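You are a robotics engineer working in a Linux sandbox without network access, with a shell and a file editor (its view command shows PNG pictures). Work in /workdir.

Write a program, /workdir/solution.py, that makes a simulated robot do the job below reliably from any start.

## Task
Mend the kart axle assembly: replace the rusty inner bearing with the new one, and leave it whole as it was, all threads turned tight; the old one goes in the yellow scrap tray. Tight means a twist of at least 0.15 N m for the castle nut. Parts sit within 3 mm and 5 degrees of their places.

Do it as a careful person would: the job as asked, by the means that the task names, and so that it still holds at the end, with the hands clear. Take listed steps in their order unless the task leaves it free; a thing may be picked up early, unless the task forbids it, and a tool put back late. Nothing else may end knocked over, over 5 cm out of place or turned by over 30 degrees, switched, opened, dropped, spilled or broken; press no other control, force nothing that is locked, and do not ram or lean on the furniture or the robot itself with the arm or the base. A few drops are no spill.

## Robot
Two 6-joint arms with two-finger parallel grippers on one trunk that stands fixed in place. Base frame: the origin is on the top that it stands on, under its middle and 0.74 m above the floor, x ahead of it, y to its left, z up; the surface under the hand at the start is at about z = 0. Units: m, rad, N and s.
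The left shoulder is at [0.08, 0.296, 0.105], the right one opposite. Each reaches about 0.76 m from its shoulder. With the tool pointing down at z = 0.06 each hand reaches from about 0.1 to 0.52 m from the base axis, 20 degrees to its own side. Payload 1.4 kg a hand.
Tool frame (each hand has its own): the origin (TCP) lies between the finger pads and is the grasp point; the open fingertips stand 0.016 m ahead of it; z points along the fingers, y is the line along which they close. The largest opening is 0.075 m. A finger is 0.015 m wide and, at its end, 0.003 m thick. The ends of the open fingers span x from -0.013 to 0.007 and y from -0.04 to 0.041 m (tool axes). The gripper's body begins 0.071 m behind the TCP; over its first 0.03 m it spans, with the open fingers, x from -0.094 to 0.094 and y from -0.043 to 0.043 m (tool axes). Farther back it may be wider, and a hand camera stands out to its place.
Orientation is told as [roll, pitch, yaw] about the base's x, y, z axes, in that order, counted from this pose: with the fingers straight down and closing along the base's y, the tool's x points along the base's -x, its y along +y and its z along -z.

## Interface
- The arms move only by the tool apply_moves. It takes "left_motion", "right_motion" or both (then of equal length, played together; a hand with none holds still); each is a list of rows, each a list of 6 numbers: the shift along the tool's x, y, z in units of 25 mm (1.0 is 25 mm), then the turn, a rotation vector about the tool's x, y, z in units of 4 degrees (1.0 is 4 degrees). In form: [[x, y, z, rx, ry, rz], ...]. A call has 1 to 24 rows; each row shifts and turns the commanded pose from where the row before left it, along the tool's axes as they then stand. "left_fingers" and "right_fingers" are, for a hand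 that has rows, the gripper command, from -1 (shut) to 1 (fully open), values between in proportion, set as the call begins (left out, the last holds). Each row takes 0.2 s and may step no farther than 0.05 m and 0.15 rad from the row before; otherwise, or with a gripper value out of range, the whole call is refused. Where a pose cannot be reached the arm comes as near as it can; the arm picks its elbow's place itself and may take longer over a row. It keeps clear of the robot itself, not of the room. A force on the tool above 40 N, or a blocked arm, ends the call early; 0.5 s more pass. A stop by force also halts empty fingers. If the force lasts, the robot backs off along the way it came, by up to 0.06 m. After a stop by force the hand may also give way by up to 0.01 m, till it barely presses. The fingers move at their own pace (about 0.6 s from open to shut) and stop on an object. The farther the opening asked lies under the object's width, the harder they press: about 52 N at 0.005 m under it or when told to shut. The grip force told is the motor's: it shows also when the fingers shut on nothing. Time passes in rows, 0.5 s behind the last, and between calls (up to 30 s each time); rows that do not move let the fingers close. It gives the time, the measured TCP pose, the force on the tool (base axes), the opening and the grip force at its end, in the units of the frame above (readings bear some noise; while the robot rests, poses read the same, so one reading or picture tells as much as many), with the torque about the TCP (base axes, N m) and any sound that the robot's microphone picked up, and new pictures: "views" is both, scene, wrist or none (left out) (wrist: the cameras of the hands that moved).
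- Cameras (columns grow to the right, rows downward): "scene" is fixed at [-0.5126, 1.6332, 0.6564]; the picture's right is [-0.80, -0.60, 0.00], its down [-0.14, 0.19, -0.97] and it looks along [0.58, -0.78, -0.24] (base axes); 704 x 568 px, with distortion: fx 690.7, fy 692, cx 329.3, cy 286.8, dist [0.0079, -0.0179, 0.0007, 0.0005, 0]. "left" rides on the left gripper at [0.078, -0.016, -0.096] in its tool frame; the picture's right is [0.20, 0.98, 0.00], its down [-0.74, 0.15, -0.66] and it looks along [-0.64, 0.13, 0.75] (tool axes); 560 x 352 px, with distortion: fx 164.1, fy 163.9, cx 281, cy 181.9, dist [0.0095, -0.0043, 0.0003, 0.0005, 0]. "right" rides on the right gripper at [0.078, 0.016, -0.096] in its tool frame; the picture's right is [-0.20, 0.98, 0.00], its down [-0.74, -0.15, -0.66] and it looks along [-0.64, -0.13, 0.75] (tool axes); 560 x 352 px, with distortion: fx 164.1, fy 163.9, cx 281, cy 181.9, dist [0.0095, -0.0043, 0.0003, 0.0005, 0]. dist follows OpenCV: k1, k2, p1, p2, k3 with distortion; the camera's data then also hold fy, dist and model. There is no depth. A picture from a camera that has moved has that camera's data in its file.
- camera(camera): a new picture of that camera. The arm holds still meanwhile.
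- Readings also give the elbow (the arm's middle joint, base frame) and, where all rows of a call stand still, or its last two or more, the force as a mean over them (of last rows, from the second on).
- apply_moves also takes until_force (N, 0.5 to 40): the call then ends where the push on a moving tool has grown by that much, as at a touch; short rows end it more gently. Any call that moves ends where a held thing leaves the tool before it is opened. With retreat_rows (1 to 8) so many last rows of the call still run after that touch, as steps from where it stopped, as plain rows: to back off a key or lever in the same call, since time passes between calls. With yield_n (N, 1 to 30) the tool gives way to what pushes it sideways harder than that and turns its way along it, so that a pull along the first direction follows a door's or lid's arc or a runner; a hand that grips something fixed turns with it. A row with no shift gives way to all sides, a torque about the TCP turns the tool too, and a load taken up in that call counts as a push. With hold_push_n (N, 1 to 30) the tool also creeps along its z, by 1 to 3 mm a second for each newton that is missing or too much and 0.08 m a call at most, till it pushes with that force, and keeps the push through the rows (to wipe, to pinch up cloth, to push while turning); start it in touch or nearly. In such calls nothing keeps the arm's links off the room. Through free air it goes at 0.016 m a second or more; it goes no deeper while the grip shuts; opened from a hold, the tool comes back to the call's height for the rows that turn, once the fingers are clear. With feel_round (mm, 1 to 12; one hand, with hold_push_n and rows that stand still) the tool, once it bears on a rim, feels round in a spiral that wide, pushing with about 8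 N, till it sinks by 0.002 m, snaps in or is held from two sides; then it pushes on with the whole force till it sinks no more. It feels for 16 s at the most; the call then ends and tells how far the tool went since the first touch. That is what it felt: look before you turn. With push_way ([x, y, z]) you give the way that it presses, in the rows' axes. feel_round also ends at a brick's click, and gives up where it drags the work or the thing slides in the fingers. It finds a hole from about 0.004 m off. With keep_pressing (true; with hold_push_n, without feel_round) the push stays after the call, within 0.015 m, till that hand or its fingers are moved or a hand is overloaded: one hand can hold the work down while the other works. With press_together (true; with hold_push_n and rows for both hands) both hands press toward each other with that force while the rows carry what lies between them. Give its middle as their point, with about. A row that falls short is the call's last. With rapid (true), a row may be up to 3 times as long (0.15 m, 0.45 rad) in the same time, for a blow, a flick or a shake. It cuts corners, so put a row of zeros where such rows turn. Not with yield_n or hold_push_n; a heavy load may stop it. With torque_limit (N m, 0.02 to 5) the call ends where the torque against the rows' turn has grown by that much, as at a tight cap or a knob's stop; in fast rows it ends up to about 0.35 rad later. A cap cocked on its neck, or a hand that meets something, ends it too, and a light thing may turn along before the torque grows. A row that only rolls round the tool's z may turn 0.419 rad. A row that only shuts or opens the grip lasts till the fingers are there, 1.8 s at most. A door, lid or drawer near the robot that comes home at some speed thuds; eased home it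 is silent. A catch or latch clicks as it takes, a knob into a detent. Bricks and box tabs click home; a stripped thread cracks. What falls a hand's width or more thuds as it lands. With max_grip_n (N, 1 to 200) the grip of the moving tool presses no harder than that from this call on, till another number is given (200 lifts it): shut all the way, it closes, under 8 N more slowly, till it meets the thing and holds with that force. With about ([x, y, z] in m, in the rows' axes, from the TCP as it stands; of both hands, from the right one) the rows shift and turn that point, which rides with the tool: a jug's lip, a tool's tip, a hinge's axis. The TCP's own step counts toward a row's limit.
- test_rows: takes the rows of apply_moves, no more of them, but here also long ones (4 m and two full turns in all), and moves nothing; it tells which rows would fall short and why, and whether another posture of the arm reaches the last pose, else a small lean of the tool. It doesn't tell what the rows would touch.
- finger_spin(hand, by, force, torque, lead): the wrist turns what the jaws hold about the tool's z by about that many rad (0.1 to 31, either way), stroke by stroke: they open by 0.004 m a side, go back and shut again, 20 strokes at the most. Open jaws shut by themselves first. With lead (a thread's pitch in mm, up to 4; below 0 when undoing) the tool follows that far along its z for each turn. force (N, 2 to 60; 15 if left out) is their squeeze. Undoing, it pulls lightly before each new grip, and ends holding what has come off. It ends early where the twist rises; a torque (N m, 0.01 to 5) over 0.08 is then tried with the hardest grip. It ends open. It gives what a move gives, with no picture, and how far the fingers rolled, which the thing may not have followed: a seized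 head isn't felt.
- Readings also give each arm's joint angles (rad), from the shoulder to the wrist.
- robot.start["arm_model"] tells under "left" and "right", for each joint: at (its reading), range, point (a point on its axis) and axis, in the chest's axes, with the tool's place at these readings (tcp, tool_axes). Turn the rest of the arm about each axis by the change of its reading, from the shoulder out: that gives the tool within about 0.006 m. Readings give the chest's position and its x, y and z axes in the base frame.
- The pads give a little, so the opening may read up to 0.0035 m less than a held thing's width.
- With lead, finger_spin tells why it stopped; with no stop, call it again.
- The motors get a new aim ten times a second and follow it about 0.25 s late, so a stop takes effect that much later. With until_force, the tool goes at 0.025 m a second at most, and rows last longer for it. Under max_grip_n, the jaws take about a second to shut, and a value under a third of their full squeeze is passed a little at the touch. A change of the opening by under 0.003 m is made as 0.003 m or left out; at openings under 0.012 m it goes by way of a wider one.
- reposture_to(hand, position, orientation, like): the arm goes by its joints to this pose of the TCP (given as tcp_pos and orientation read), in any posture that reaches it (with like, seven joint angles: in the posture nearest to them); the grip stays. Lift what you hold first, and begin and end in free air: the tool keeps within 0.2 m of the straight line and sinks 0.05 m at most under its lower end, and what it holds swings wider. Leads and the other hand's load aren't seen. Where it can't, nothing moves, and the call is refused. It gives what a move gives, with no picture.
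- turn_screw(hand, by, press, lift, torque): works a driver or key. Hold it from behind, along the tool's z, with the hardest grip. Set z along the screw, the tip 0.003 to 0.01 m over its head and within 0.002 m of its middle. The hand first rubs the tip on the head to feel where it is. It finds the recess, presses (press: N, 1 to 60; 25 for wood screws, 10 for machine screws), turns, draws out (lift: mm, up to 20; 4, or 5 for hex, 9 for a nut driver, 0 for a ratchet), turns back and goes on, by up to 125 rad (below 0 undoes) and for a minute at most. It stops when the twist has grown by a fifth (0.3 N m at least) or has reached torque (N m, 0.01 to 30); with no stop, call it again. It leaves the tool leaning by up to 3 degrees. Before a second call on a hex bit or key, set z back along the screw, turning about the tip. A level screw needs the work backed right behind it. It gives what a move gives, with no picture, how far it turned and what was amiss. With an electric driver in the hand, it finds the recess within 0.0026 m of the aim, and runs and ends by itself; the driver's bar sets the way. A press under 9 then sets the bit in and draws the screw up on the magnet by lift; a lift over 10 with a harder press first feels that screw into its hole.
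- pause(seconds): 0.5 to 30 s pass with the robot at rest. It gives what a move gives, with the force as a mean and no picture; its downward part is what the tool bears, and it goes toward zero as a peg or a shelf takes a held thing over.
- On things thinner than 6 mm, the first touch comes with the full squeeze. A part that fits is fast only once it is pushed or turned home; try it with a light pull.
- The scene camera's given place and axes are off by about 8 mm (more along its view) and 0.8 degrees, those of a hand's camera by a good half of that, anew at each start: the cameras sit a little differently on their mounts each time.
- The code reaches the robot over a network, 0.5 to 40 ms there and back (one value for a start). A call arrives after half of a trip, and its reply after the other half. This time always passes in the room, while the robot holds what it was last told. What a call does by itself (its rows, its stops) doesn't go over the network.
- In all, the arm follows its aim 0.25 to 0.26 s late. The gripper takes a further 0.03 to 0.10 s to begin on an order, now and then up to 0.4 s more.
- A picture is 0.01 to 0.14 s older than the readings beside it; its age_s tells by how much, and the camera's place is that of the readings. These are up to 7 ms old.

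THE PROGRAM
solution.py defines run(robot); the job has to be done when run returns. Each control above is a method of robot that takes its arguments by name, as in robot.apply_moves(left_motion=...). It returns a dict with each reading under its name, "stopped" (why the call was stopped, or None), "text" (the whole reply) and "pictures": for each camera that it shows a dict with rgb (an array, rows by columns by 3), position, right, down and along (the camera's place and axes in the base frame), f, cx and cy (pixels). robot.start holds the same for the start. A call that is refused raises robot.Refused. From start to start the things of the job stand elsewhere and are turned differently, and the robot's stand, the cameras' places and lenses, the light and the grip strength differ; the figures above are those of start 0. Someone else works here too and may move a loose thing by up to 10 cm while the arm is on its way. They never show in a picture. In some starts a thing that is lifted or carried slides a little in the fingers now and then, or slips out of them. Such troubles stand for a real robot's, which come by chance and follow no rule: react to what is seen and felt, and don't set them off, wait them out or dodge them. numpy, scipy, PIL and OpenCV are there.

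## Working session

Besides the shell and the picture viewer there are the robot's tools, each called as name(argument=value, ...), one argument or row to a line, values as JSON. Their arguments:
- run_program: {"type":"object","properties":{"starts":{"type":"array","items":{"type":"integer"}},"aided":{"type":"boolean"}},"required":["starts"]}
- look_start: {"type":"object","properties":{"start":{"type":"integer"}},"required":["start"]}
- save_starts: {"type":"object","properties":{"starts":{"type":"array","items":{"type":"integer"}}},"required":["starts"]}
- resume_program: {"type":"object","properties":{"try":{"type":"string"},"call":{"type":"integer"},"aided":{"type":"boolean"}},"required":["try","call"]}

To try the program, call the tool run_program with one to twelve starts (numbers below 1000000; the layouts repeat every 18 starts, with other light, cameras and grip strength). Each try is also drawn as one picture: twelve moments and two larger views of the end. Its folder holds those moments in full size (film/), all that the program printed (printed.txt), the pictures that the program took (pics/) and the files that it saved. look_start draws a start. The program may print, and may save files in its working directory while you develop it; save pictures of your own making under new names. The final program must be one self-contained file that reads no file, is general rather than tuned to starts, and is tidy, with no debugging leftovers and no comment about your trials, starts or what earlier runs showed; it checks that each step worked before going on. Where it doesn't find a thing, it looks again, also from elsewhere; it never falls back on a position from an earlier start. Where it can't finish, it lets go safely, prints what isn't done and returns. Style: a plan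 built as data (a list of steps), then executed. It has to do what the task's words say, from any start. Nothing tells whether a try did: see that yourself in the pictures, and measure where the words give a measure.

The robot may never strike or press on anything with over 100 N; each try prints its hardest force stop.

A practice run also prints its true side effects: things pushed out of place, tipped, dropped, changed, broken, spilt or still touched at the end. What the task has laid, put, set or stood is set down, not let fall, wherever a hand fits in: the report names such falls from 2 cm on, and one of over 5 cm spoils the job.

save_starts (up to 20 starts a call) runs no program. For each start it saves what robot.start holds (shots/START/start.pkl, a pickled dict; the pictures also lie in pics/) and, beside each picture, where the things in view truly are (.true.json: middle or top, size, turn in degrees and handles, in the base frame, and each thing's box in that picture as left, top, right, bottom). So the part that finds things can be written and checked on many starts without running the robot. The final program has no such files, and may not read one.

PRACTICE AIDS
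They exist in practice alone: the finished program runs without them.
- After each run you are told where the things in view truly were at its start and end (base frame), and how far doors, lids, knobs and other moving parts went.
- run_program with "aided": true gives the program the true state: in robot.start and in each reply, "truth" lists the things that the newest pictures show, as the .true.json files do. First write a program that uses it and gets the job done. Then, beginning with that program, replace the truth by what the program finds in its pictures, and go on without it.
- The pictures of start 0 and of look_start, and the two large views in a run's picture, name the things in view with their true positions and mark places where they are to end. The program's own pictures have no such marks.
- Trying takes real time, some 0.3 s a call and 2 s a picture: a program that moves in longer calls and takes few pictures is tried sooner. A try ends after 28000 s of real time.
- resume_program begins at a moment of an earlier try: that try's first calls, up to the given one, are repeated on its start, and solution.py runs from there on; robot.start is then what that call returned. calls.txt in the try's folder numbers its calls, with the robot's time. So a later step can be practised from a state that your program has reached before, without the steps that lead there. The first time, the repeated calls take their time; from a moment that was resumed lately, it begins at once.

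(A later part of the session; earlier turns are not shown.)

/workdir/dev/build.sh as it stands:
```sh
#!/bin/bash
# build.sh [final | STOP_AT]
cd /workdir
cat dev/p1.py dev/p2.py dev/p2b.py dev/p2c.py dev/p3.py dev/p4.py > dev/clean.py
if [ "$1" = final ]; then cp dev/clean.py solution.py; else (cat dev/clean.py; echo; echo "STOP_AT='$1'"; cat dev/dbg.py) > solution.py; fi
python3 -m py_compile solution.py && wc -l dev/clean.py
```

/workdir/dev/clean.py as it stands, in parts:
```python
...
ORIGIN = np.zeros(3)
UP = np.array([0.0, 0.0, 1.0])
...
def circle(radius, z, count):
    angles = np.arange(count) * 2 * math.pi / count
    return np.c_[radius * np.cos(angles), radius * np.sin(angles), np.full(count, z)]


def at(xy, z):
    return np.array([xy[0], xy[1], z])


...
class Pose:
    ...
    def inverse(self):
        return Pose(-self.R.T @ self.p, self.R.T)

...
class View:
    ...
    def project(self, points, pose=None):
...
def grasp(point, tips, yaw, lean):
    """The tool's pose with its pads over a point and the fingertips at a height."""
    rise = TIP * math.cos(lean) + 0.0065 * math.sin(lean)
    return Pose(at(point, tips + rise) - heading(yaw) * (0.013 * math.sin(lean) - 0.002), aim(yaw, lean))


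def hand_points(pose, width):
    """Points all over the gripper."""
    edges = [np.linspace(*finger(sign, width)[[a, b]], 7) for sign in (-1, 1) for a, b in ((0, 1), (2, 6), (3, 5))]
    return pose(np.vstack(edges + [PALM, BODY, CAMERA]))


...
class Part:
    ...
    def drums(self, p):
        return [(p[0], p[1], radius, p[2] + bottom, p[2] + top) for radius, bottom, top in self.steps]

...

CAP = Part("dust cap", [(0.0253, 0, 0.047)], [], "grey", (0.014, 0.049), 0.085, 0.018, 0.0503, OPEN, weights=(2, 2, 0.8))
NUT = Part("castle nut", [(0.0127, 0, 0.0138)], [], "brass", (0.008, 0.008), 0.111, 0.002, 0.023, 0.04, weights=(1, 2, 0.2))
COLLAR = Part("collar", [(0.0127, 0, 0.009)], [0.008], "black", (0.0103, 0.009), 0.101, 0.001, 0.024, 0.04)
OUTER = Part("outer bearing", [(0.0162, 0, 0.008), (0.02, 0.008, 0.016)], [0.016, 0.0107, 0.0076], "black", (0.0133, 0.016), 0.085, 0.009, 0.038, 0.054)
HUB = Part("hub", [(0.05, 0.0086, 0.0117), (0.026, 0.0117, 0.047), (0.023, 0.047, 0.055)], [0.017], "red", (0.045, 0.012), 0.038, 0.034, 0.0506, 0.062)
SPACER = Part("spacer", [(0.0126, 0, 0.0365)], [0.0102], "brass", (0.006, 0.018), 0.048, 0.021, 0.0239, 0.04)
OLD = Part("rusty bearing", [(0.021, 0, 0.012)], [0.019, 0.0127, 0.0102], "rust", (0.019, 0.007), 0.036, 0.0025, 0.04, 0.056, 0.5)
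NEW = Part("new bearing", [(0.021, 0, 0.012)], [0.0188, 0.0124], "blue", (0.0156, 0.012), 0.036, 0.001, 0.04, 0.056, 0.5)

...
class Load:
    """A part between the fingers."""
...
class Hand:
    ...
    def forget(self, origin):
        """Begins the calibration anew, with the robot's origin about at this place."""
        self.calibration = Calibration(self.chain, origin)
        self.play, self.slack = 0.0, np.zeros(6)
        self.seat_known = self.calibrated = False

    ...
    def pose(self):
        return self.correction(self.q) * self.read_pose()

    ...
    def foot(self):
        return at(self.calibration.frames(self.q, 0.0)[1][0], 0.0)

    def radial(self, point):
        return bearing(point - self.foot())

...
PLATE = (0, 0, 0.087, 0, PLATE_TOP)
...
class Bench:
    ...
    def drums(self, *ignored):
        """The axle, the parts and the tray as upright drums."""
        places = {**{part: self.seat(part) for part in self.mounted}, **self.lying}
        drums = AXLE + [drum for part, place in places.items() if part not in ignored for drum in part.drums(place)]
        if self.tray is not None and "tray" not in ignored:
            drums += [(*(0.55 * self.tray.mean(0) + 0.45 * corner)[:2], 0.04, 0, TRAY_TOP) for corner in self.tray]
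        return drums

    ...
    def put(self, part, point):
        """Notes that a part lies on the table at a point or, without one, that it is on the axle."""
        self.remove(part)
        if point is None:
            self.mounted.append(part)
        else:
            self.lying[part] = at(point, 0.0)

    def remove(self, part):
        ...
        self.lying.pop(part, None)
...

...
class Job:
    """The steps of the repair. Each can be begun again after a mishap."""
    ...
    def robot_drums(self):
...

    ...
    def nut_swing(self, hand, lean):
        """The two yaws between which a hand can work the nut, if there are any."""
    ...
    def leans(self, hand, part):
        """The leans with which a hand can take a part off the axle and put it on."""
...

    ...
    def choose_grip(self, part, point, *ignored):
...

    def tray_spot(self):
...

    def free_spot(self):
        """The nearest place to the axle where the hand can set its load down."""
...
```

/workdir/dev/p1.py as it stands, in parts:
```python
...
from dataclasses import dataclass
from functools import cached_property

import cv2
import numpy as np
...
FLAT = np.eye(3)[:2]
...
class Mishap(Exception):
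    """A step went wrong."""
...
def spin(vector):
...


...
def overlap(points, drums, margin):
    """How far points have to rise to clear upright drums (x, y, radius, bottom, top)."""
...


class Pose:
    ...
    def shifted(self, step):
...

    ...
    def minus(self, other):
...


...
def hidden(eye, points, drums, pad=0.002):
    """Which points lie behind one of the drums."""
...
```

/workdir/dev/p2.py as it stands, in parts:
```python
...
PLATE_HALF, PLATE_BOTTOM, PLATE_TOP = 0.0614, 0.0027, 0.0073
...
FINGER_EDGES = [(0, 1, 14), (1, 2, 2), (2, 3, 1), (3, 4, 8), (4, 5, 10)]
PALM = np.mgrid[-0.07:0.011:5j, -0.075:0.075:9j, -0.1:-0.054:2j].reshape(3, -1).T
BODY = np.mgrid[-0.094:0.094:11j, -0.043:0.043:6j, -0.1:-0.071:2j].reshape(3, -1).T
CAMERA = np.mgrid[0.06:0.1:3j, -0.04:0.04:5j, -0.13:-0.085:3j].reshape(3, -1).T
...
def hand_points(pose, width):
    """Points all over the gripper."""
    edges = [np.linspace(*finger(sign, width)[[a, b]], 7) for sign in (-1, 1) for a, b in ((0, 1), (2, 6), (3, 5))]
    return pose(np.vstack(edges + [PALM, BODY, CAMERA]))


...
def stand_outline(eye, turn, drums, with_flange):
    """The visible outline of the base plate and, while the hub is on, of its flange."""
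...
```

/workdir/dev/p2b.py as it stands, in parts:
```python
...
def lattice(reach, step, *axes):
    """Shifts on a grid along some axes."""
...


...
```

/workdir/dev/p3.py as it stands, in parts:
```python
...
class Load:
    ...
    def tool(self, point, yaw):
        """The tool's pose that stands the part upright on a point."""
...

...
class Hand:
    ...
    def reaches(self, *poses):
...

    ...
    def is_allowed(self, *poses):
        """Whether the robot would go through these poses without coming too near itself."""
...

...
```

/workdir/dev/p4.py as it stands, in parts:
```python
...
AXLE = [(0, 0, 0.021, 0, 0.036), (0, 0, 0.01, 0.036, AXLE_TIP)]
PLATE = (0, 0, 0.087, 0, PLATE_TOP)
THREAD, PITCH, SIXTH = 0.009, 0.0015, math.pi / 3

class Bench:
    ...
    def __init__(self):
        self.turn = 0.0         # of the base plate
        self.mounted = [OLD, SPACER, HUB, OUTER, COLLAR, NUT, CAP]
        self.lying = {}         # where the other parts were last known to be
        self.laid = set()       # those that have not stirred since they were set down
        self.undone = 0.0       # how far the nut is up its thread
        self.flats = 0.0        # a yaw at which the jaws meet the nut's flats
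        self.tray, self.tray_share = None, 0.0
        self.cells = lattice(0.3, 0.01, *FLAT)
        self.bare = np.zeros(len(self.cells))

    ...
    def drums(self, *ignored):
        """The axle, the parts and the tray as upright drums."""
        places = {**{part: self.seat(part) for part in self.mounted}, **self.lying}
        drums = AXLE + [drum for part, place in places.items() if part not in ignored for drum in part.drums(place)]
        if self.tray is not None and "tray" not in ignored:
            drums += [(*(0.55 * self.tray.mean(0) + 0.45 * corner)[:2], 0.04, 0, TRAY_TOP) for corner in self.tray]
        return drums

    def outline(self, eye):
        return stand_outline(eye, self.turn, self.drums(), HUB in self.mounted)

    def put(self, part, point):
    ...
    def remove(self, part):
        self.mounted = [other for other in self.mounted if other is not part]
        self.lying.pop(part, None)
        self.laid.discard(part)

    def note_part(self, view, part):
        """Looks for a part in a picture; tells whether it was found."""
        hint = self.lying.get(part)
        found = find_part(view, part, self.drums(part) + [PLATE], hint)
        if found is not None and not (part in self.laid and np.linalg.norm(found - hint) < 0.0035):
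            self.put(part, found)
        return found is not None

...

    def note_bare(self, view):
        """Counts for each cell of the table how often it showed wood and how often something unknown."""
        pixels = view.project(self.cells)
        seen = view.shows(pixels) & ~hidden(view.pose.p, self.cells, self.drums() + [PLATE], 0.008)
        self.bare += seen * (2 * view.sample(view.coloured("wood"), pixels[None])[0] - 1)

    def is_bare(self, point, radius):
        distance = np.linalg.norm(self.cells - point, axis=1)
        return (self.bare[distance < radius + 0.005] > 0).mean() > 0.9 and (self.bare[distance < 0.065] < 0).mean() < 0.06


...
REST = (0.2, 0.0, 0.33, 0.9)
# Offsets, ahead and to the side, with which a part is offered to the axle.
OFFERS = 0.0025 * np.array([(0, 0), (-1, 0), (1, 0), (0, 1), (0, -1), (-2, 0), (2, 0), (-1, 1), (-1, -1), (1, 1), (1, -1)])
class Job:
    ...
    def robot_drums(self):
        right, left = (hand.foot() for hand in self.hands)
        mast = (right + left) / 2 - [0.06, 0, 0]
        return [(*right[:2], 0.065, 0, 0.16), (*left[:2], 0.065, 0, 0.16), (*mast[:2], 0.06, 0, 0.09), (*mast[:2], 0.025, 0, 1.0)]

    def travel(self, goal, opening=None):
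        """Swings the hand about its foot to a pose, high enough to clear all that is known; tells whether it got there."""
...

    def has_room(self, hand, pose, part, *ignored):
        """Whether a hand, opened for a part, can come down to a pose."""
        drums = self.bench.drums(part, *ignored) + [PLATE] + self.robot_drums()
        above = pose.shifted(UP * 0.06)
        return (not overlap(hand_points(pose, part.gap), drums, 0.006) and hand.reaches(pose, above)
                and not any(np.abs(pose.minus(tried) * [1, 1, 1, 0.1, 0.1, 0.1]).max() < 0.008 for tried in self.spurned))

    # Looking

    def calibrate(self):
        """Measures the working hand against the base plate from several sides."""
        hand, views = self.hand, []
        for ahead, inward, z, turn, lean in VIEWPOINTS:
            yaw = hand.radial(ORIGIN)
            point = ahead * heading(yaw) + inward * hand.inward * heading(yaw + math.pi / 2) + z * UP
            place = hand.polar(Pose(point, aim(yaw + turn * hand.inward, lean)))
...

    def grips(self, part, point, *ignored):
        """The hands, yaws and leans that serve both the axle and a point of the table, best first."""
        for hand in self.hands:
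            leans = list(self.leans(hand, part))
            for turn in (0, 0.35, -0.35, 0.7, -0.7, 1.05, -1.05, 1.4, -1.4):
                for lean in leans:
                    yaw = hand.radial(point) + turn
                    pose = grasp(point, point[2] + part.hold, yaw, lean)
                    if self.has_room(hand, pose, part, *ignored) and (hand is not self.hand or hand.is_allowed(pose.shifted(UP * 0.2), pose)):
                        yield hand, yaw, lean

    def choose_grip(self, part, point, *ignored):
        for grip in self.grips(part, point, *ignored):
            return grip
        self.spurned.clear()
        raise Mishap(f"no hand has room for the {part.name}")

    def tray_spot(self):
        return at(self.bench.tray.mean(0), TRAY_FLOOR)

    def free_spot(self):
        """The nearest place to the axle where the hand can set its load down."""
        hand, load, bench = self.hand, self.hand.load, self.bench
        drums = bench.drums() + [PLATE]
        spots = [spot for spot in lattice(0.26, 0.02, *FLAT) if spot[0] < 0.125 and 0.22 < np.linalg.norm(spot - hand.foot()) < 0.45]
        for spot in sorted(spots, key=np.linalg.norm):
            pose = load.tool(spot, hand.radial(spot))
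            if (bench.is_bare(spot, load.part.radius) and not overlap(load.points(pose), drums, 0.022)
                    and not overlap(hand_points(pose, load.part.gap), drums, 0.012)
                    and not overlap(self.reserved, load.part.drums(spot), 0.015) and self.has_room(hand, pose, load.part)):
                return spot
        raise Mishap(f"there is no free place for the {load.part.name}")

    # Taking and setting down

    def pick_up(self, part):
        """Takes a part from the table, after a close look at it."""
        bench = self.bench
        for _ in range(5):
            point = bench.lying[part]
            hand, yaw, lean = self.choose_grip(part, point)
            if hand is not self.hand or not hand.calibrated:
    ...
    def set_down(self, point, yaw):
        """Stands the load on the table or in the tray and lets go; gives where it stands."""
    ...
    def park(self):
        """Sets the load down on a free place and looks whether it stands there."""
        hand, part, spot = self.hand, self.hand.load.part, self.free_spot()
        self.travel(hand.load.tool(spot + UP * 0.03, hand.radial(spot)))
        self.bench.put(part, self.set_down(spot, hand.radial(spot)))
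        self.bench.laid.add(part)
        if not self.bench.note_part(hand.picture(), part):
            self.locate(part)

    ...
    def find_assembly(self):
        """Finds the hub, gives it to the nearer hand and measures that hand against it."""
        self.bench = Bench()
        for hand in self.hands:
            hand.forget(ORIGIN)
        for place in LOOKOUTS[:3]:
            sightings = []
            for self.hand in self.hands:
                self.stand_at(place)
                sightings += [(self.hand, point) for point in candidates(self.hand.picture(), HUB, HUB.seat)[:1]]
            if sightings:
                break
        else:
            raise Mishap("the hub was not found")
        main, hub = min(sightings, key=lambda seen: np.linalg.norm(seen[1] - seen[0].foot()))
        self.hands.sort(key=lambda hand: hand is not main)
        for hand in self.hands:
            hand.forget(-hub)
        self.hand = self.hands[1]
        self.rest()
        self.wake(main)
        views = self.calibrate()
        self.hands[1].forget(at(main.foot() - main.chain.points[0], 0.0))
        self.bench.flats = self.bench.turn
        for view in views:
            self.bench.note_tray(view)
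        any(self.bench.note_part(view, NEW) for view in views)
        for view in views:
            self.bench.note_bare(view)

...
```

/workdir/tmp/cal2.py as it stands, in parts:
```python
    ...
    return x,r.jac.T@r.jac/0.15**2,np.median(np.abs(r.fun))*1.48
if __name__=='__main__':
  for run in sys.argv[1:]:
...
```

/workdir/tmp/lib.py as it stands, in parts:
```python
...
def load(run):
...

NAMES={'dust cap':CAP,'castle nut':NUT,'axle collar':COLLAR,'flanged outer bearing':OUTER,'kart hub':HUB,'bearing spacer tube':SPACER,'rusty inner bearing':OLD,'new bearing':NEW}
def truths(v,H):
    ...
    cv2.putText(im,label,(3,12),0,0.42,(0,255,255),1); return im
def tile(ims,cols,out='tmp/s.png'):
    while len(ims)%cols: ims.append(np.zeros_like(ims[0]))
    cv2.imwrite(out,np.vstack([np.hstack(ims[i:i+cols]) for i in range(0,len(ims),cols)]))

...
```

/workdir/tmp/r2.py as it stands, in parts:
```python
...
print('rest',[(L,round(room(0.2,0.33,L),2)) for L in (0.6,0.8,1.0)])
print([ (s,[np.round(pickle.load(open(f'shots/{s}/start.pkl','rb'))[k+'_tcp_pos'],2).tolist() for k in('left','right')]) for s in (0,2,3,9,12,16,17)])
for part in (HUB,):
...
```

```bash
cd /workdir; cat > tmp/plan.py <<'E'
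import pickle,time,sys
exec(open('dev/clean.py').read())
np.set_printoptions(suppress=True,linewidth=220)
L=pickle.load(open('tmp/layouts.pkl','rb'))
class R:
    def test_rows(s,**k): return {'text':'every row is in reach'}
def setup(s):
    r=R(); r.start=pickle.load(open(f'shots/{s}/start.pkl','rb')); T=L[s]
    H=at((T.get('kart hub') or T['dust cap'])['centre'],0); j=Job(r)
    for h in j.hands: h.forget(-H)
    j.hands.sort(key=lambda h: np.linalg.norm(h.foot())); j.hand=j.hands[0]
    b=j.bench; b.bare[:]=1; b.tray=np.array([[.105+x,.22+y,0] for x,y in((-.055,-.065),(.055,-.065),(.055,.065),(-.055,.065))])
    b.put(NEW,at(T['new bearing']['centre'],0)-H if 'new bearing' in T else np.array([0.1,0.1,0]))
    return j,H
if __name__=='__main__':
  ims=[]
  for s in range(18):
    j,H=setup(s); b=j.bench; h=j.hand; t0=time.time(); out=[]
    for part, point, ignored in ((NEW, b.lying[NEW], ()), (OLD, j.tray_spot(), ("tray",))):
        try:
            g,yaw,lean=j.choose_grip(part, point, *b.mounted, *ignored); out.append(f'{part.name[:3]}:{g.side[0]} t{yaw-g.radial(point):.2f} l{lean:.1f} r{np.linalg.norm(point-g.foot()):.2f}')
            j.reserved=np.vstack([j.reserved,hand_points(grasp(point,point[2],yaw,lean),part.gap)])
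        except Mishap as e: out.append(str(e))
    l=next(j.leans(h,NUT),None); sw=l and j.nut_swing(h,l)
    out.append(f'nut l{l} {sw and np.round(np.degrees(np.array(sw)-h.radial(ORIGIN)))}')
    im=np.full((300,300,3),255,np.uint8); P=lambda p:(int(150-p[1]*400),int(150-p[0]*400))
    for p in j.reserved: cv2.circle(im,P(p),1,(200,200,255),-1)
    for part in (CAP,NUT,COLLAR,OUTER,HUB,SPACER):
        lean=next(j.leans(h,part)); pose=grasp(ORIGIN,part.seat+part.hold,0,lean)
        h.load=Load(part,pose.inverse()(UP*part.seat),lean); b.remove(part)
        try: spot=j.free_spot(); b.put(part,spot); out.append(f'{lean:.1f}/{np.linalg.norm(spot):.2f}')
        except Mishap as e: out.append('NONE')
        h.load=None
    for d in b.drums()+[PLATE]+j.robot_drums(): cv2.circle(im,P(d),int(d[2]*400),(0,0,0),1)
    for p,x in b.lying.items(): cv2.putText(im,p.name[:3],P(x),0,0.35,(255,0,0))
    cv2.putText(im,str(s),(5,15),0,0.5,(0,0,255)); cv2.rectangle(im,(0,0),(299,299),(0,0,0)); ims.append(im)
    print(s,h.side[0],round(np.linalg.norm(h.foot()),3),*out,f'{time.time()-t0:.1f}s',sep=' | ')
  cv2.imwrite('tmp/s.png',np.vstack([np.hstack(ims[i:i+6]) for i in (0,6,12)]))
E
python3 tmp/plan.py
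```

```text
0 | r | 0.273 | new:l t-0.35 l0.5 r0.54 | rus:r t0.00 l0.5 r0.51 | nut l0.3 [-41.  79.] | 0.3/0.13 | 0.3/0.13 | 0.3/0.13 | 0.3/0.13 | 0.3/0.20 | 0.3/0.16 | 2.5s
1 | r | 0.308 | new:r t0.70 l0.5 r0.28 | rus:r t0.00 l0.5 r0.55 | nut l0.3 [-48.  72.] | 0.3/0.13 | 0.3/0.12 | 0.3/0.13 | 0.3/0.14 | 0.3/0.18 | 0.3/0.14 | 2.2s
2 | l | 0.371 | new:r t0.00 l0.5 r0.38 | rus:l t0.00 l0.5 r0.36 | nut l0.3 [-73.  47.] | 0.3/0.13 | 0.3/0.12 | 0.3/0.13 | 0.3/0.13 | 0.3/0.17 | 0.3/0.12 | 2.5s
3 | r | 0.253 | new:r t1.40 l0.5 r0.36 | rus:r t0.00 l0.5 r0.50 | nut l0.3 [-65.  55.] | 0.3/0.14 | 0.3/0.20 | 0.3/0.22 | 0.3/0.26 | NONE | 0.3/0.12 | 2.8s
4 | r | 0.343 | new:r t0.00 l0.5 r0.29 | rus:r t0.00 l0.6 r0.58 | nut l0.3 [-42.  78.] | 0.3/0.13 | 0.3/0.12 | 0.3/0.13 | 0.3/0.13 | 0.3/0.16 | 0.3/0.12 | 2.6s
5 | l | 0.371 | new:l t0.35 l0.5 r0.52 | rus:l t0.00 l0.5 r0.36 | nut l0.3 [-73.  47.] | 0.3/0.13 | 0.3/0.12 | 0.3/0.13 | 0.3/0.13 | 0.3/0.17 | 0.3/0.12 | 2.4s
6 | r | 0.32 | new:r t0.70 l0.5 r0.19 | rus:r t0.00 l0.5 r0.56 | nut l0.3 [-61.  59.] | 0.3/0.13 | 0.3/0.13 | 0.3/0.13 | 0.3/0.14 | 0.3/0.22 | 0.3/0.12 | 2.5s
7 | r | 0.312 | new:r t0.00 l0.5 r0.38 | rus:r t0.00 l0.5 r0.54 | nut l0.3 [-35.  85.] | 0.3/0.13 | 0.3/0.13 | 0.3/0.13 | 0.3/0.14 | 0.3/0.20 | 0.3/0.12 | 2.4s
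8 | r | 0.379 | new:r t0.00 l0.5 r0.37 | rus:l t0.00 l0.5 r0.37 | nut l0.3 [-48.  72.] | 0.3/0.13 | 0.3/0.12 | 0.3/0.13 | 0.3/0.13 | 0.3/0.16 | 0.3/0.13 | 2.4s
9 | l | 0.311 | new:l t1.40 l0.5 r0.16 | rus:l t0.00 l0.5 r0.26 | nut l0.3 [-60.  60.] | 0.3/0.13 | 0.3/0.13 | 0.3/0.13 | NONE | NONE | 0.3/0.12 | 2.8s
10 | r | 0.343 | new:r t0.00 l0.5 r0.24 | rus:r t0.00 l0.6 r0.58 | nut l0.3 [-42.  78.] | 0.3/0.13 | 0.3/0.12 | 0.3/0.13 | 0.3/0.13 | 0.3/0.19 | 0.3/0.13 | 2.4s
11 | l | 0.371 | new:l t0.00 l0.5 r0.39 | rus:l t0.00 l0.5 r0.36 | nut l0.3 [-73.  47.] | 0.3/0.13 | 0.3/0.12 | 0.3/0.13 | 0.3/0.13 | 0.3/0.19 | 0.3/0.13 | 2.2s
12 | l | 0.311 | new:l t0.00 l0.5 r0.34 | rus:l t0.00 l0.5 r0.26 | nut l0.3 [-60.  60.] | 0.3/0.13 | NONE | NONE | NONE | NONE | 0.3/0.12 | 3.2s
13 | r | 0.347 | new:r t0.00 l0.5 r0.35 | rus:r t0.00 l0.6 r0.59 | nut l0.3 [-54.  66.] | 0.3/0.13 | 0.3/0.12 | 0.3/0.13 | 0.3/0.13 | 0.3/0.16 | 0.3/0.12 | 2.3s
14 | r | 0.312 | new:r t0.00 l0.5 r0.29 | rus:r t0.00 l0.5 r0.54 | nut l0.3 [-35.  85.] | 0.3/0.13 | 0.3/0.13 | 0.3/0.13 | 0.3/0.14 | 0.3/0.20 | 0.3/0.14 | 2.4s
15 | l | 0.339 | no hand has room for the new bearing | rus:l t0.00 l0.5 r0.31 | nut l0.3 [-67.  53.] | 0.3/0.13 | 0.3/0.12 | 0.3/0.13 | 0.3/0.13 | NONE | 0.3/0.12 | 2.5s
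16 | r | 0.238 | new:r t-1.40 l0.5 r0.16 | rus:r t0.00 l0.5 r0.48 | nut l0.3 [-49.  71.] | 0.3/0.13 | 0.3/0.13 | 0.3/0.17 | 0.3/0.18 | 0.3/0.25 | 0.3/0.13 | 2.4s
17 | l | 0.337 | new:l t0.00 l0.6 r0.58 | rus:l t0.00 l0.5 r0.36 | nut l0.3 [-79.  41.] | 0.3/0.13 | 0.3/0.12 | 0.3/0.13 | 0.3/0.13 | 0.3/0.19 | 0.3/0.12 | 2.4s
```

View /workdir/tmp/s.png

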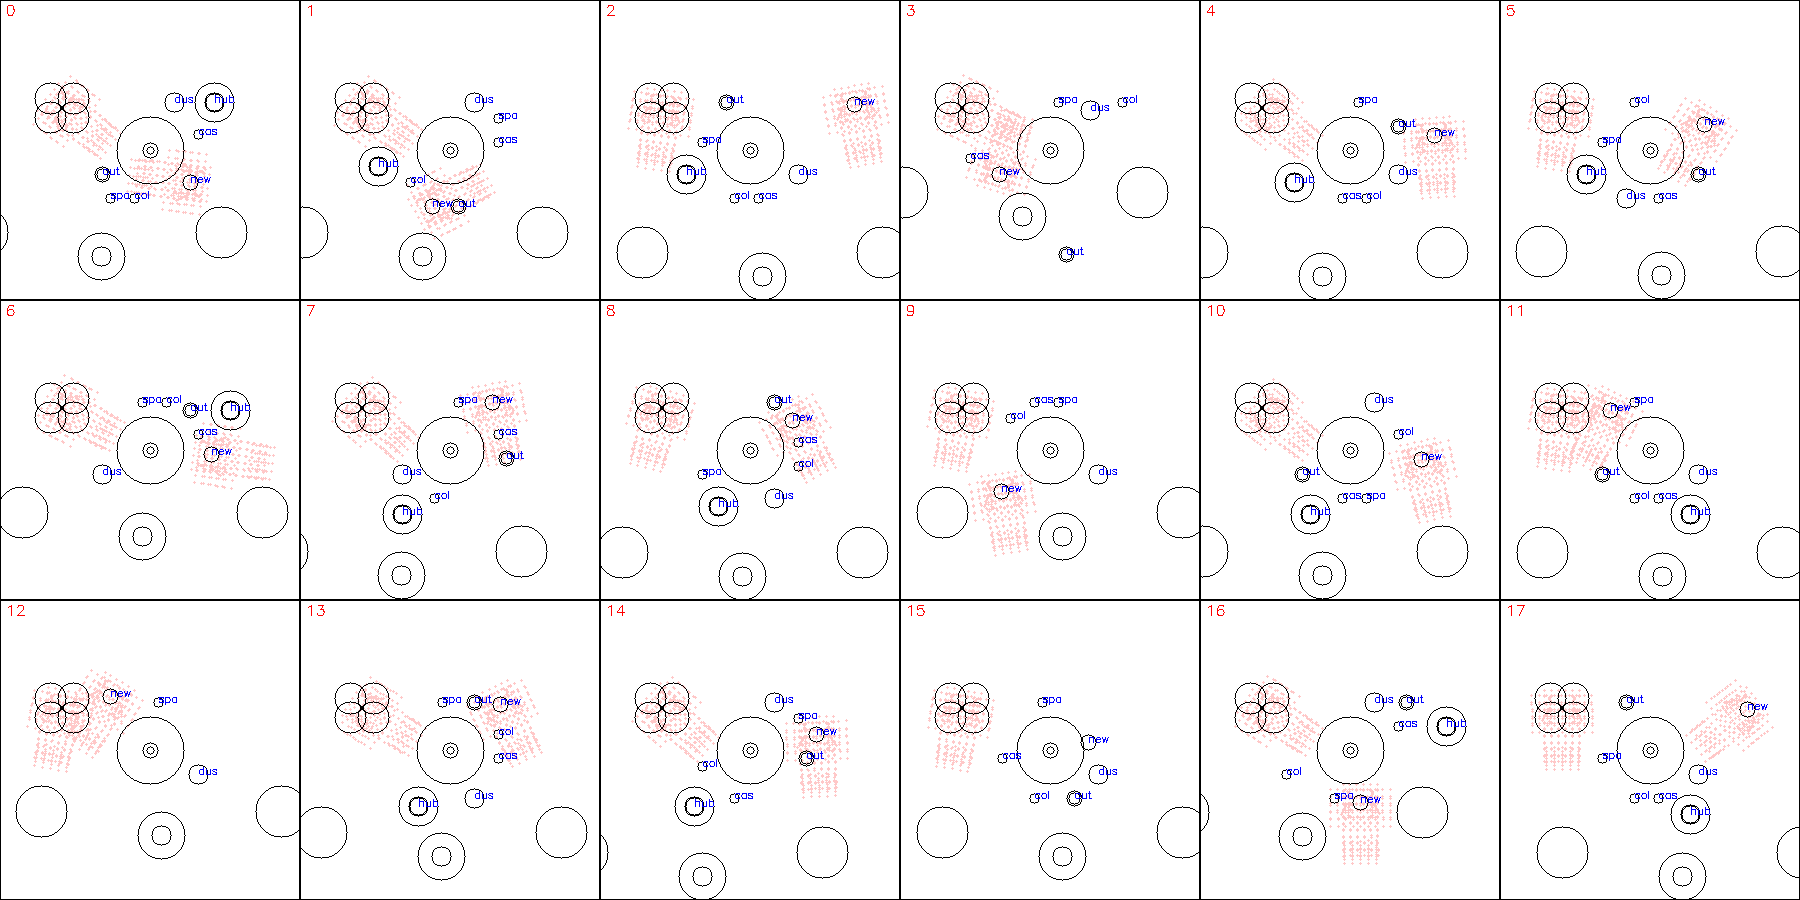

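```bash
cd /workdir; cat > tmp/m.py <<'E'
exec(open('tmp/lib.py').read())
V={v.n:v for v in load('015_start1')}; H=np.array([.265,-.07,0]); ims=[]
for n in (802,808):
    v=V[n]; im=cv2.resize((255*(v.image[:,:,::-1]/255)**0.7).astype(np.uint8),None,fx=2.5,fy=2.5,interpolation=cv2.INTER_CUBIC)
    for r,z,c in ((.055,0,(0,255,0)),(.055,.04,(0,255,255)),(.04,.08,(255,0,255)),(.02,.15,(255,255,0)),(.02,.25,(255,255,0))):
        for p in v.project(circle(r,z,40)-H): cv2.circle(im,tuple(((np.clip(p,-999,999)+.5)*2.5).astype(int)),2,c,-1)
    for r,z,c in ((.05,0,(0,255,0)),(.05,.06,(0,255,255)),(.05,.13,(255,0,255))):
        for p in v.project(circle(r,z,40)-H+[.06,.3,0]): cv2.circle(im,tuple(((np.clip(p,-999,999)+.5)*2.5).astype(int)),1,c,-1)
    ims.append(im[:,600:])
tile(ims,2)
E
python3 tmp/m.py
```

```text
(no output)
```

View /workdir/tmp/s.png

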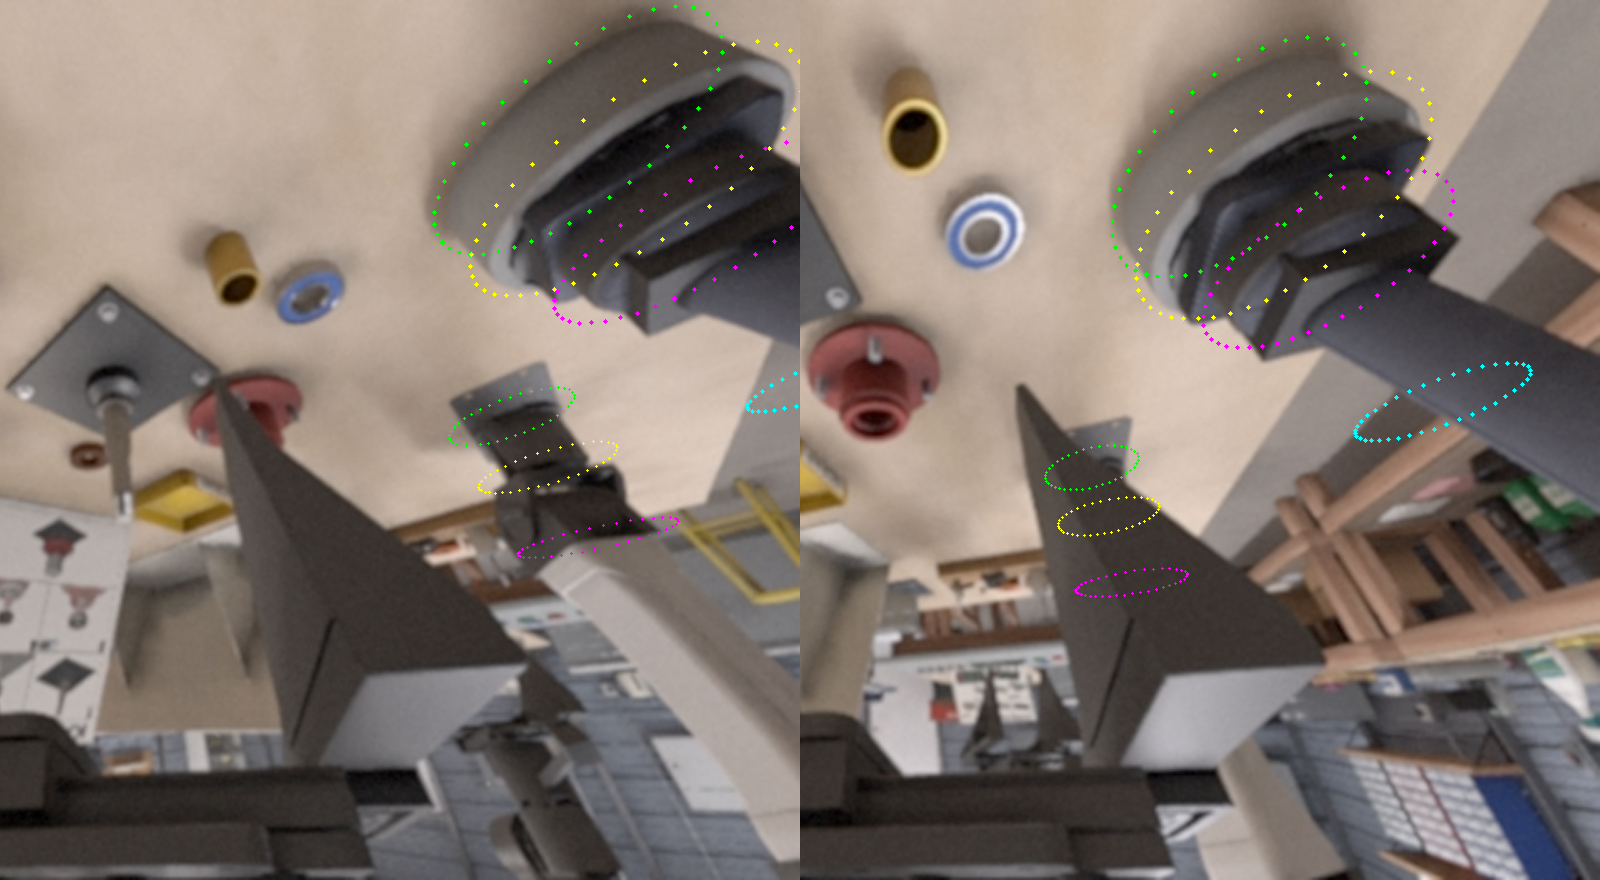

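```bash
cd /workdir; python3 - <<'E'
s=open('dev/p2.py').read()
s=s.replace('''PALM = np.mgrid[-0.07:0.011:5j, -0.075:0.075:9j, -0.1:-0.054:2j].reshape(3, -1).T
''','''PALM = np.mgrid[-0.07:0.011:2j, -0.075:0.075:2j, -0.1:-0.054:2j].reshape(3, -1).T
RAIL = np.mgrid[-0.06:0.011:5j, -0.055:0.055:7j, -0.07:-0.058:2j].reshape(3, -1).T
''')
s=s.replace("for a, b in ((0, 1), (2, 6), (3, 5))]","for a, b in ((0, 1), (2, 6), (3, 5), (5, 7), (7, 8))]").replace("edges + [PALM, BODY, CAMERA]","edges + [RAIL, BODY, CAMERA]")
open('dev/p2.py','w').write(s)
s=open('dev/p4.py').read()
s=s.replace("PLATE = (0, 0, 0.087, 0, PLATE_TOP)\n","")
s=s.replace('''        """The axle, the parts and the tray as upright drums."""''','''        """The axle, the parts, the tray and the base plate as upright drums."""''')
s=s.replace('''        return drums

    def outline(self, eye):
        return stand_outline(eye, self.turn, self.drums(), HUB in self.mounted)
''','''        if "plate" not in ignored:
            tiles = (np.mgrid[:4, :4].reshape(2, -1).T - 1.5) * PLATE_HALF / 2 @ spin(UP * self.turn).T[:2, :2]
            drums += [(*tile, 0.022, 0, PLATE_TOP) for tile in tiles]
        return drums

    def outline(self, eye):
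        return stand_outline(eye, self.turn, self.drums("plate"), HUB in self.mounted)
''')
s=s.replace(" + [PLATE]","")
s=s.replace('''        return [(*right[:2], 0.065, 0, 0.16), (*left[:2], 0.065, 0, 0.16), (*mast[:2], 0.06, 0, 0.09), (*mast[:2], 0.025, 0, 1.0)]''',
'''        return [(*right[:2], 0.055, 0, 0.15), (*left[:2], 0.055, 0, 0.15), (*mast[:2], 0.05, 0, 0.05), (*mast[:2], 0.04, 0, 0.095),
                (mast[0] - 0.015, mast[1], 0.022, 0, 1.0)]''')
s=s.replace('''    def note_bare(self, view):''','''    def note_bare(self, view, robot_drums):''').replace("hidden(view.pose.p, self.cells, self.drums(), 0.008)","hidden(view.pose.p, self.cells, self.drums() + robot_drums, 0.008)")
s=s.replace("self.bench.note_bare(view)","self.bench.note_bare(view, self.robot_drums())")
s=s.replace("lattice(0.3, 0.01, *FLAT)","lattice(0.35, 0.01, *FLAT)")
s=s.replace('''    def is_bare(self, point, radius):''','''    def meets_unknown(self, points):
        """Whether several of the low points lie over things that are not known."""
        low = points[points[:, 2] < 0.055]
        return (np.linalg.norm(low[:, None, :2] - self.cells[self.bare < -1.5, :2], axis=2) < 0.007).any(1).sum() > 3

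    def is_bare(self, point, radius):''')
a=s.index("    def has_room"); b=s.index("    # Looking")
s=s[:a]+'''    def has_room(self, hand, pose, part, *ignored):
        """Whether a hand, opened for a part, can come down to a pose."""
        points, above = hand_points(pose, part.gap), pose.shifted(UP * 0.06)
        return (not overlap(points, self.bench.drums(part, *ignored) + self.robot_drums(), 0.006)
                and not self.bench.meets_unknown(points)
                and not any(np.abs(pose.minus(tried) * [1, 1, 1, 0.1, 0.1, 0.1]).max() < 0.008 for tried in self.spurned)
                and hand.reaches(pose, above) and (hand is not self.hand or hand.is_allowed(above, pose)))

'''+s[b:]
s=s.replace(''' and (hand is not self.hand or hand.is_allowed(pose.shifted(UP * 0.2), pose)):''',':')
a=s.index("    def free_spot"); b=s.index("    # Taking and setting down")
s=s[:a]+'''    def free_spot(self):
        """A place near the axle where the hand can set its load down, and the hand's yaw there."""
        hand, load, drums = self.hand, self.hand.load, self.bench.drums()
        spots = [spot for spot in lattice(0.3, 0.02, *FLAT) if spot[0] < 0.125 and 0.2 < np.linalg.norm(spot - hand.foot()) < 0.48
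                 and 0.1 < hand.radial(spot) * hand.inward < 1.5 and self.bench.is_bare(spot, load.part.radius)
                 and not overlap(spot + circle(load.part.radius, 0.0, 20), drums, 0.02)
                 and not overlap(self.reserved, load.part.drums(spot), 0.015)]
        choices = [(spot, turn) for spot in spots for turn in TURNS[:7]]
        for spot, turn in sorted(choices, key=lambda choice: np.linalg.norm(choice[0]) + 0.07 * abs(choice[1])):
            pose = load.tool(spot, hand.radial(spot) + turn)
            if not overlap(hand_points(pose, load.part.gap), drums, 0.012) and self.has_room(hand, pose, load.part):
                return spot, hand.radial(spot) + turn
        raise Mishap(f"there is no free place for the {load.part.name}")

'''+s[b:]
s=s.replace("for turn in (0, 0.35, -0.35, 0.7, -0.7, 1.05, -1.05, 1.4, -1.4):","for turn in TURNS:")
s=s.replace("# Offsets, ahead","# Turns of the hand away from the line to its foot, best first.\nTURNS = [0, 0.3, -0.3, 0.6, -0.6, 0.9, -0.9, 1.2, -1.2, 1.5, -1.5]\n# Offsets, ahead")
s=s.replace('''        hand, part, spot = self.hand, self.hand.load.part, self.free_spot()
        self.travel(hand.load.tool(spot + UP * 0.03, hand.radial(spot)))
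        self.bench.put(part, self.set_down(spot, hand.radial(spot)))
        self.bench.laid.add(part)
''','''        hand, load, part = self.hand, self.hand.load, self.hand.load.part
        spot, yaw = self.free_spot()
        self.travel(load.tool(spot + UP * 0.03, yaw))
        self.bench.put(part, self.set_down(spot, yaw))
        self.bench.laid[part] = hand, yaw, load.lean
''')
s=s.replace("self.laid = set()       # those that have not stirred since they were set down","self.laid = {}          # the hand, yaw and lean with which they were set down, if they have not stirred")
s=s.replace("self.laid.discard(part)","self.laid.pop(part, None)")
a=s.index("    def grips(self"); b=s.index("    def tray_spot")
s=s[:a]+'''    def choose_grip(self, part, point, *ignored):
        """A hand, yaw and lean that serve both the axle and a point of the table."""
        grips = [self.bench.laid[part]] if part in self.bench.laid else []
        for hand in self.hands:
            grips += [(hand, hand.radial(point) + turn, lean) for turn, lean in product(TURNS, self.leans(hand, part))]
        for hand, yaw, lean in grips:
            if self.has_room(hand, grasp(point, point[2] + part.hold, yaw, lean), part, *ignored):
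                return hand, yaw, lean
        self.spurned.clear()
        raise Mishap(f"no hand has room for the {part.name}")

'''+s[b:]
open('dev/p4.py','w').write(s)
s=open('dev/p1.py').read()
s=s.replace("from functools import cached_property\n","from functools import cached_property\nfrom itertools import product\n")
open('dev/p1.py','w').write(s)
s=open('tmp/plan.py').read()
s=s.replace("spot=j.free_spot(); b.put(part,spot); out.append(f'{lean:.1f}/{np.linalg.norm(spot):.2f}')","spot,yaw=j.free_spot(); b.put(part,spot); out.append(f'{yaw-h.radial(spot):.1f}/{np.linalg.norm(spot):.2f}')").replace("+[PLATE]","")
open('tmp/plan.py','w').write(s)
E
dev/build.sh; python3 tmp/plan.py
```

```text
1526 dev/clean.py
0 | r | 0.273 | new:r t0.90 l0.5 r0.15 | rus:r t0.00 l0.5 r0.51 | nut l0.3 [-41.  79.] | 0.0/0.12 | 0.0/0.12 | 0.0/0.12 | 0.0/0.12 | 0.0/0.18 | 0.3/0.10 | 3.9s
1 | r | 0.308 | new:r t0.00 l0.5 r0.28 | rus:r t0.00 l0.5 r0.55 | nut l0.3 [-48.  72.] | 0.0/0.12 | 0.0/0.12 | 0.0/0.12 | 0.0/0.12 | 0.0/0.18 | 0.0/0.12 | 3.4s
2 | l | 0.371 | new:r t0.00 l0.5 r0.38 | rus:l t0.00 l0.5 r0.36 | nut l0.3 [-73.  47.] | 0.0/0.12 | 0.0/0.12 | 0.0/0.12 | 0.0/0.12 | 0.0/0.17 | 0.0/0.12 | 3.2s
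3 | r | 0.253 | new:r t0.00 l0.5 r0.36 | rus:r t0.00 l0.5 r0.50 | nut l0.3 [-65.  55.] | 0.0/0.12 | 0.0/0.13 | 0.6/0.13 | -0.6/0.12 | 0.0/0.21 | 0.0/0.18 | 2.8s
4 | r | 0.343 | new:r t0.00 l0.5 r0.29 | rus:r t0.00 l0.6 r0.58 | nut l0.3 [-42.  78.] | 0.0/0.12 | 0.0/0.12 | 0.0/0.12 | 0.0/0.12 | 0.0/0.17 | 0.0/0.12 | 4.9s
5 | l | 0.371 | new:l t0.30 l0.5 r0.52 | rus:l t0.00 l0.5 r0.36 | nut l0.3 [-73.  47.] | 0.0/0.12 | 0.0/0.12 | 0.0/0.12 | 0.0/0.12 | 0.0/0.17 | 0.0/0.12 | 4.0s
6 | r | 0.32 | new:r t0.60 l0.5 r0.19 | rus:r t0.00 l0.5 r0.56 | nut l0.3 [-61.  59.] | 0.0/0.12 | 0.0/0.12 | 0.0/0.13 | 0.0/0.13 | 0.0/0.15 | 0.0/0.12 | 3.5s
7 | r | 0.312 | new:r t0.00 l0.5 r0.38 | rus:r t0.00 l0.5 r0.54 | nut l0.3 [-35.  85.] | 0.0/0.12 | 0.0/0.12 | 0.0/0.12 | 0.0/0.12 | 0.0/0.17 | 0.0/0.12 | 4.4s
8 | r | 0.379 | new:r t0.00 l0.5 r0.37 | rus:l t0.00 l0.5 r0.37 | nut l0.3 [-48.  72.] | 0.0/0.12 | 0.0/0.12 | 0.0/0.12 | 0.0/0.12 | 0.0/0.15 | 0.0/0.12 | 4.6s
9 | l | 0.311 | new:l t0.90 l0.5 r0.16 | rus:l t0.00 l0.5 r0.26 | nut l0.3 [-60.  60.] | 0.0/0.12 | 0.0/0.12 | 0.0/0.12 | 0.0/0.13 | 0.0/0.15 | 0.0/0.10 | 3.8s
10 | r | 0.343 | new:r t0.00 l0.5 r0.24 | rus:r t0.00 l0.6 r0.58 | nut l0.3 [-42.  78.] | 0.0/0.12 | 0.0/0.12 | 0.0/0.12 | 0.0/0.12 | 0.0/0.16 | 0.3/0.10 | 4.5s
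11 | l | 0.371 | new:l t0.00 l0.5 r0.39 | rus:l t0.00 l0.5 r0.36 | nut l0.3 [-73.  47.] | 0.0/0.12 | 0.0/0.12 | 0.0/0.12 | 0.0/0.12 | 0.0/0.17 | 0.0/0.12 | 4.3s
12 | l | 0.311 | new:l t0.00 l0.5 r0.34 | rus:l t0.00 l0.5 r0.26 | nut l0.3 [-60.  60.] | 0.0/0.12 | 0.0/0.12 | 0.0/0.12 | 0.0/0.13 | 0.0/0.15 | 0.0/0.10 | 4.3s
13 | r | 0.347 | new:r t0.00 l0.5 r0.35 | rus:r t0.00 l0.6 r0.59 | nut l0.3 [-54.  66.] | 0.0/0.12 | 0.0/0.12 | 0.0/0.12 | 0.0/0.12 | 0.0/0.16 | 0.0/0.10 | 4.4s
14 | r | 0.312 | new:r t0.00 l0.5 r0.29 | rus:r t0.00 l0.5 r0.54 | nut l0.3 [-35.  85.] | 0.0/0.12 | 0.0/0.12 | 0.0/0.13 | 0.0/0.12 | 0.0/0.17 | 0.3/0.10 | 4.4s
15 | l | 0.339 | new:r t0.30 l0.5 r0.32 | rus:l t0.00 l0.5 r0.31 | nut l0.3 [-67.  53.] | 0.0/0.12 | 0.0/0.12 | 0.0/0.12 | 0.0/0.12 | 0.0/0.18 | 0.0/0.10 | 4.3s
16 | r | 0.238 | new:r t0.90 l0.5 r0.16 | rus:r t0.00 l0.5 r0.48 | nut l0.3 [-49.  71.] | 0.0/0.13 | 0.0/0.12 | 0.0/0.13 | 0.0/0.13 | 0.0/0.18 | 0.0/0.12 | 3.9s
17 | l | 0.337 | new:l t0.00 l0.6 r0.58 | rus:l t0.00 l0.5 r0.36 | nut l0.3 [-79.  41.] | 0.0/0.12 | 0.0/0.12 | 0.0/0.12 | 0.0/0.12 | 0.0/0.18 | 0.0/0.12 | 4.0s
```

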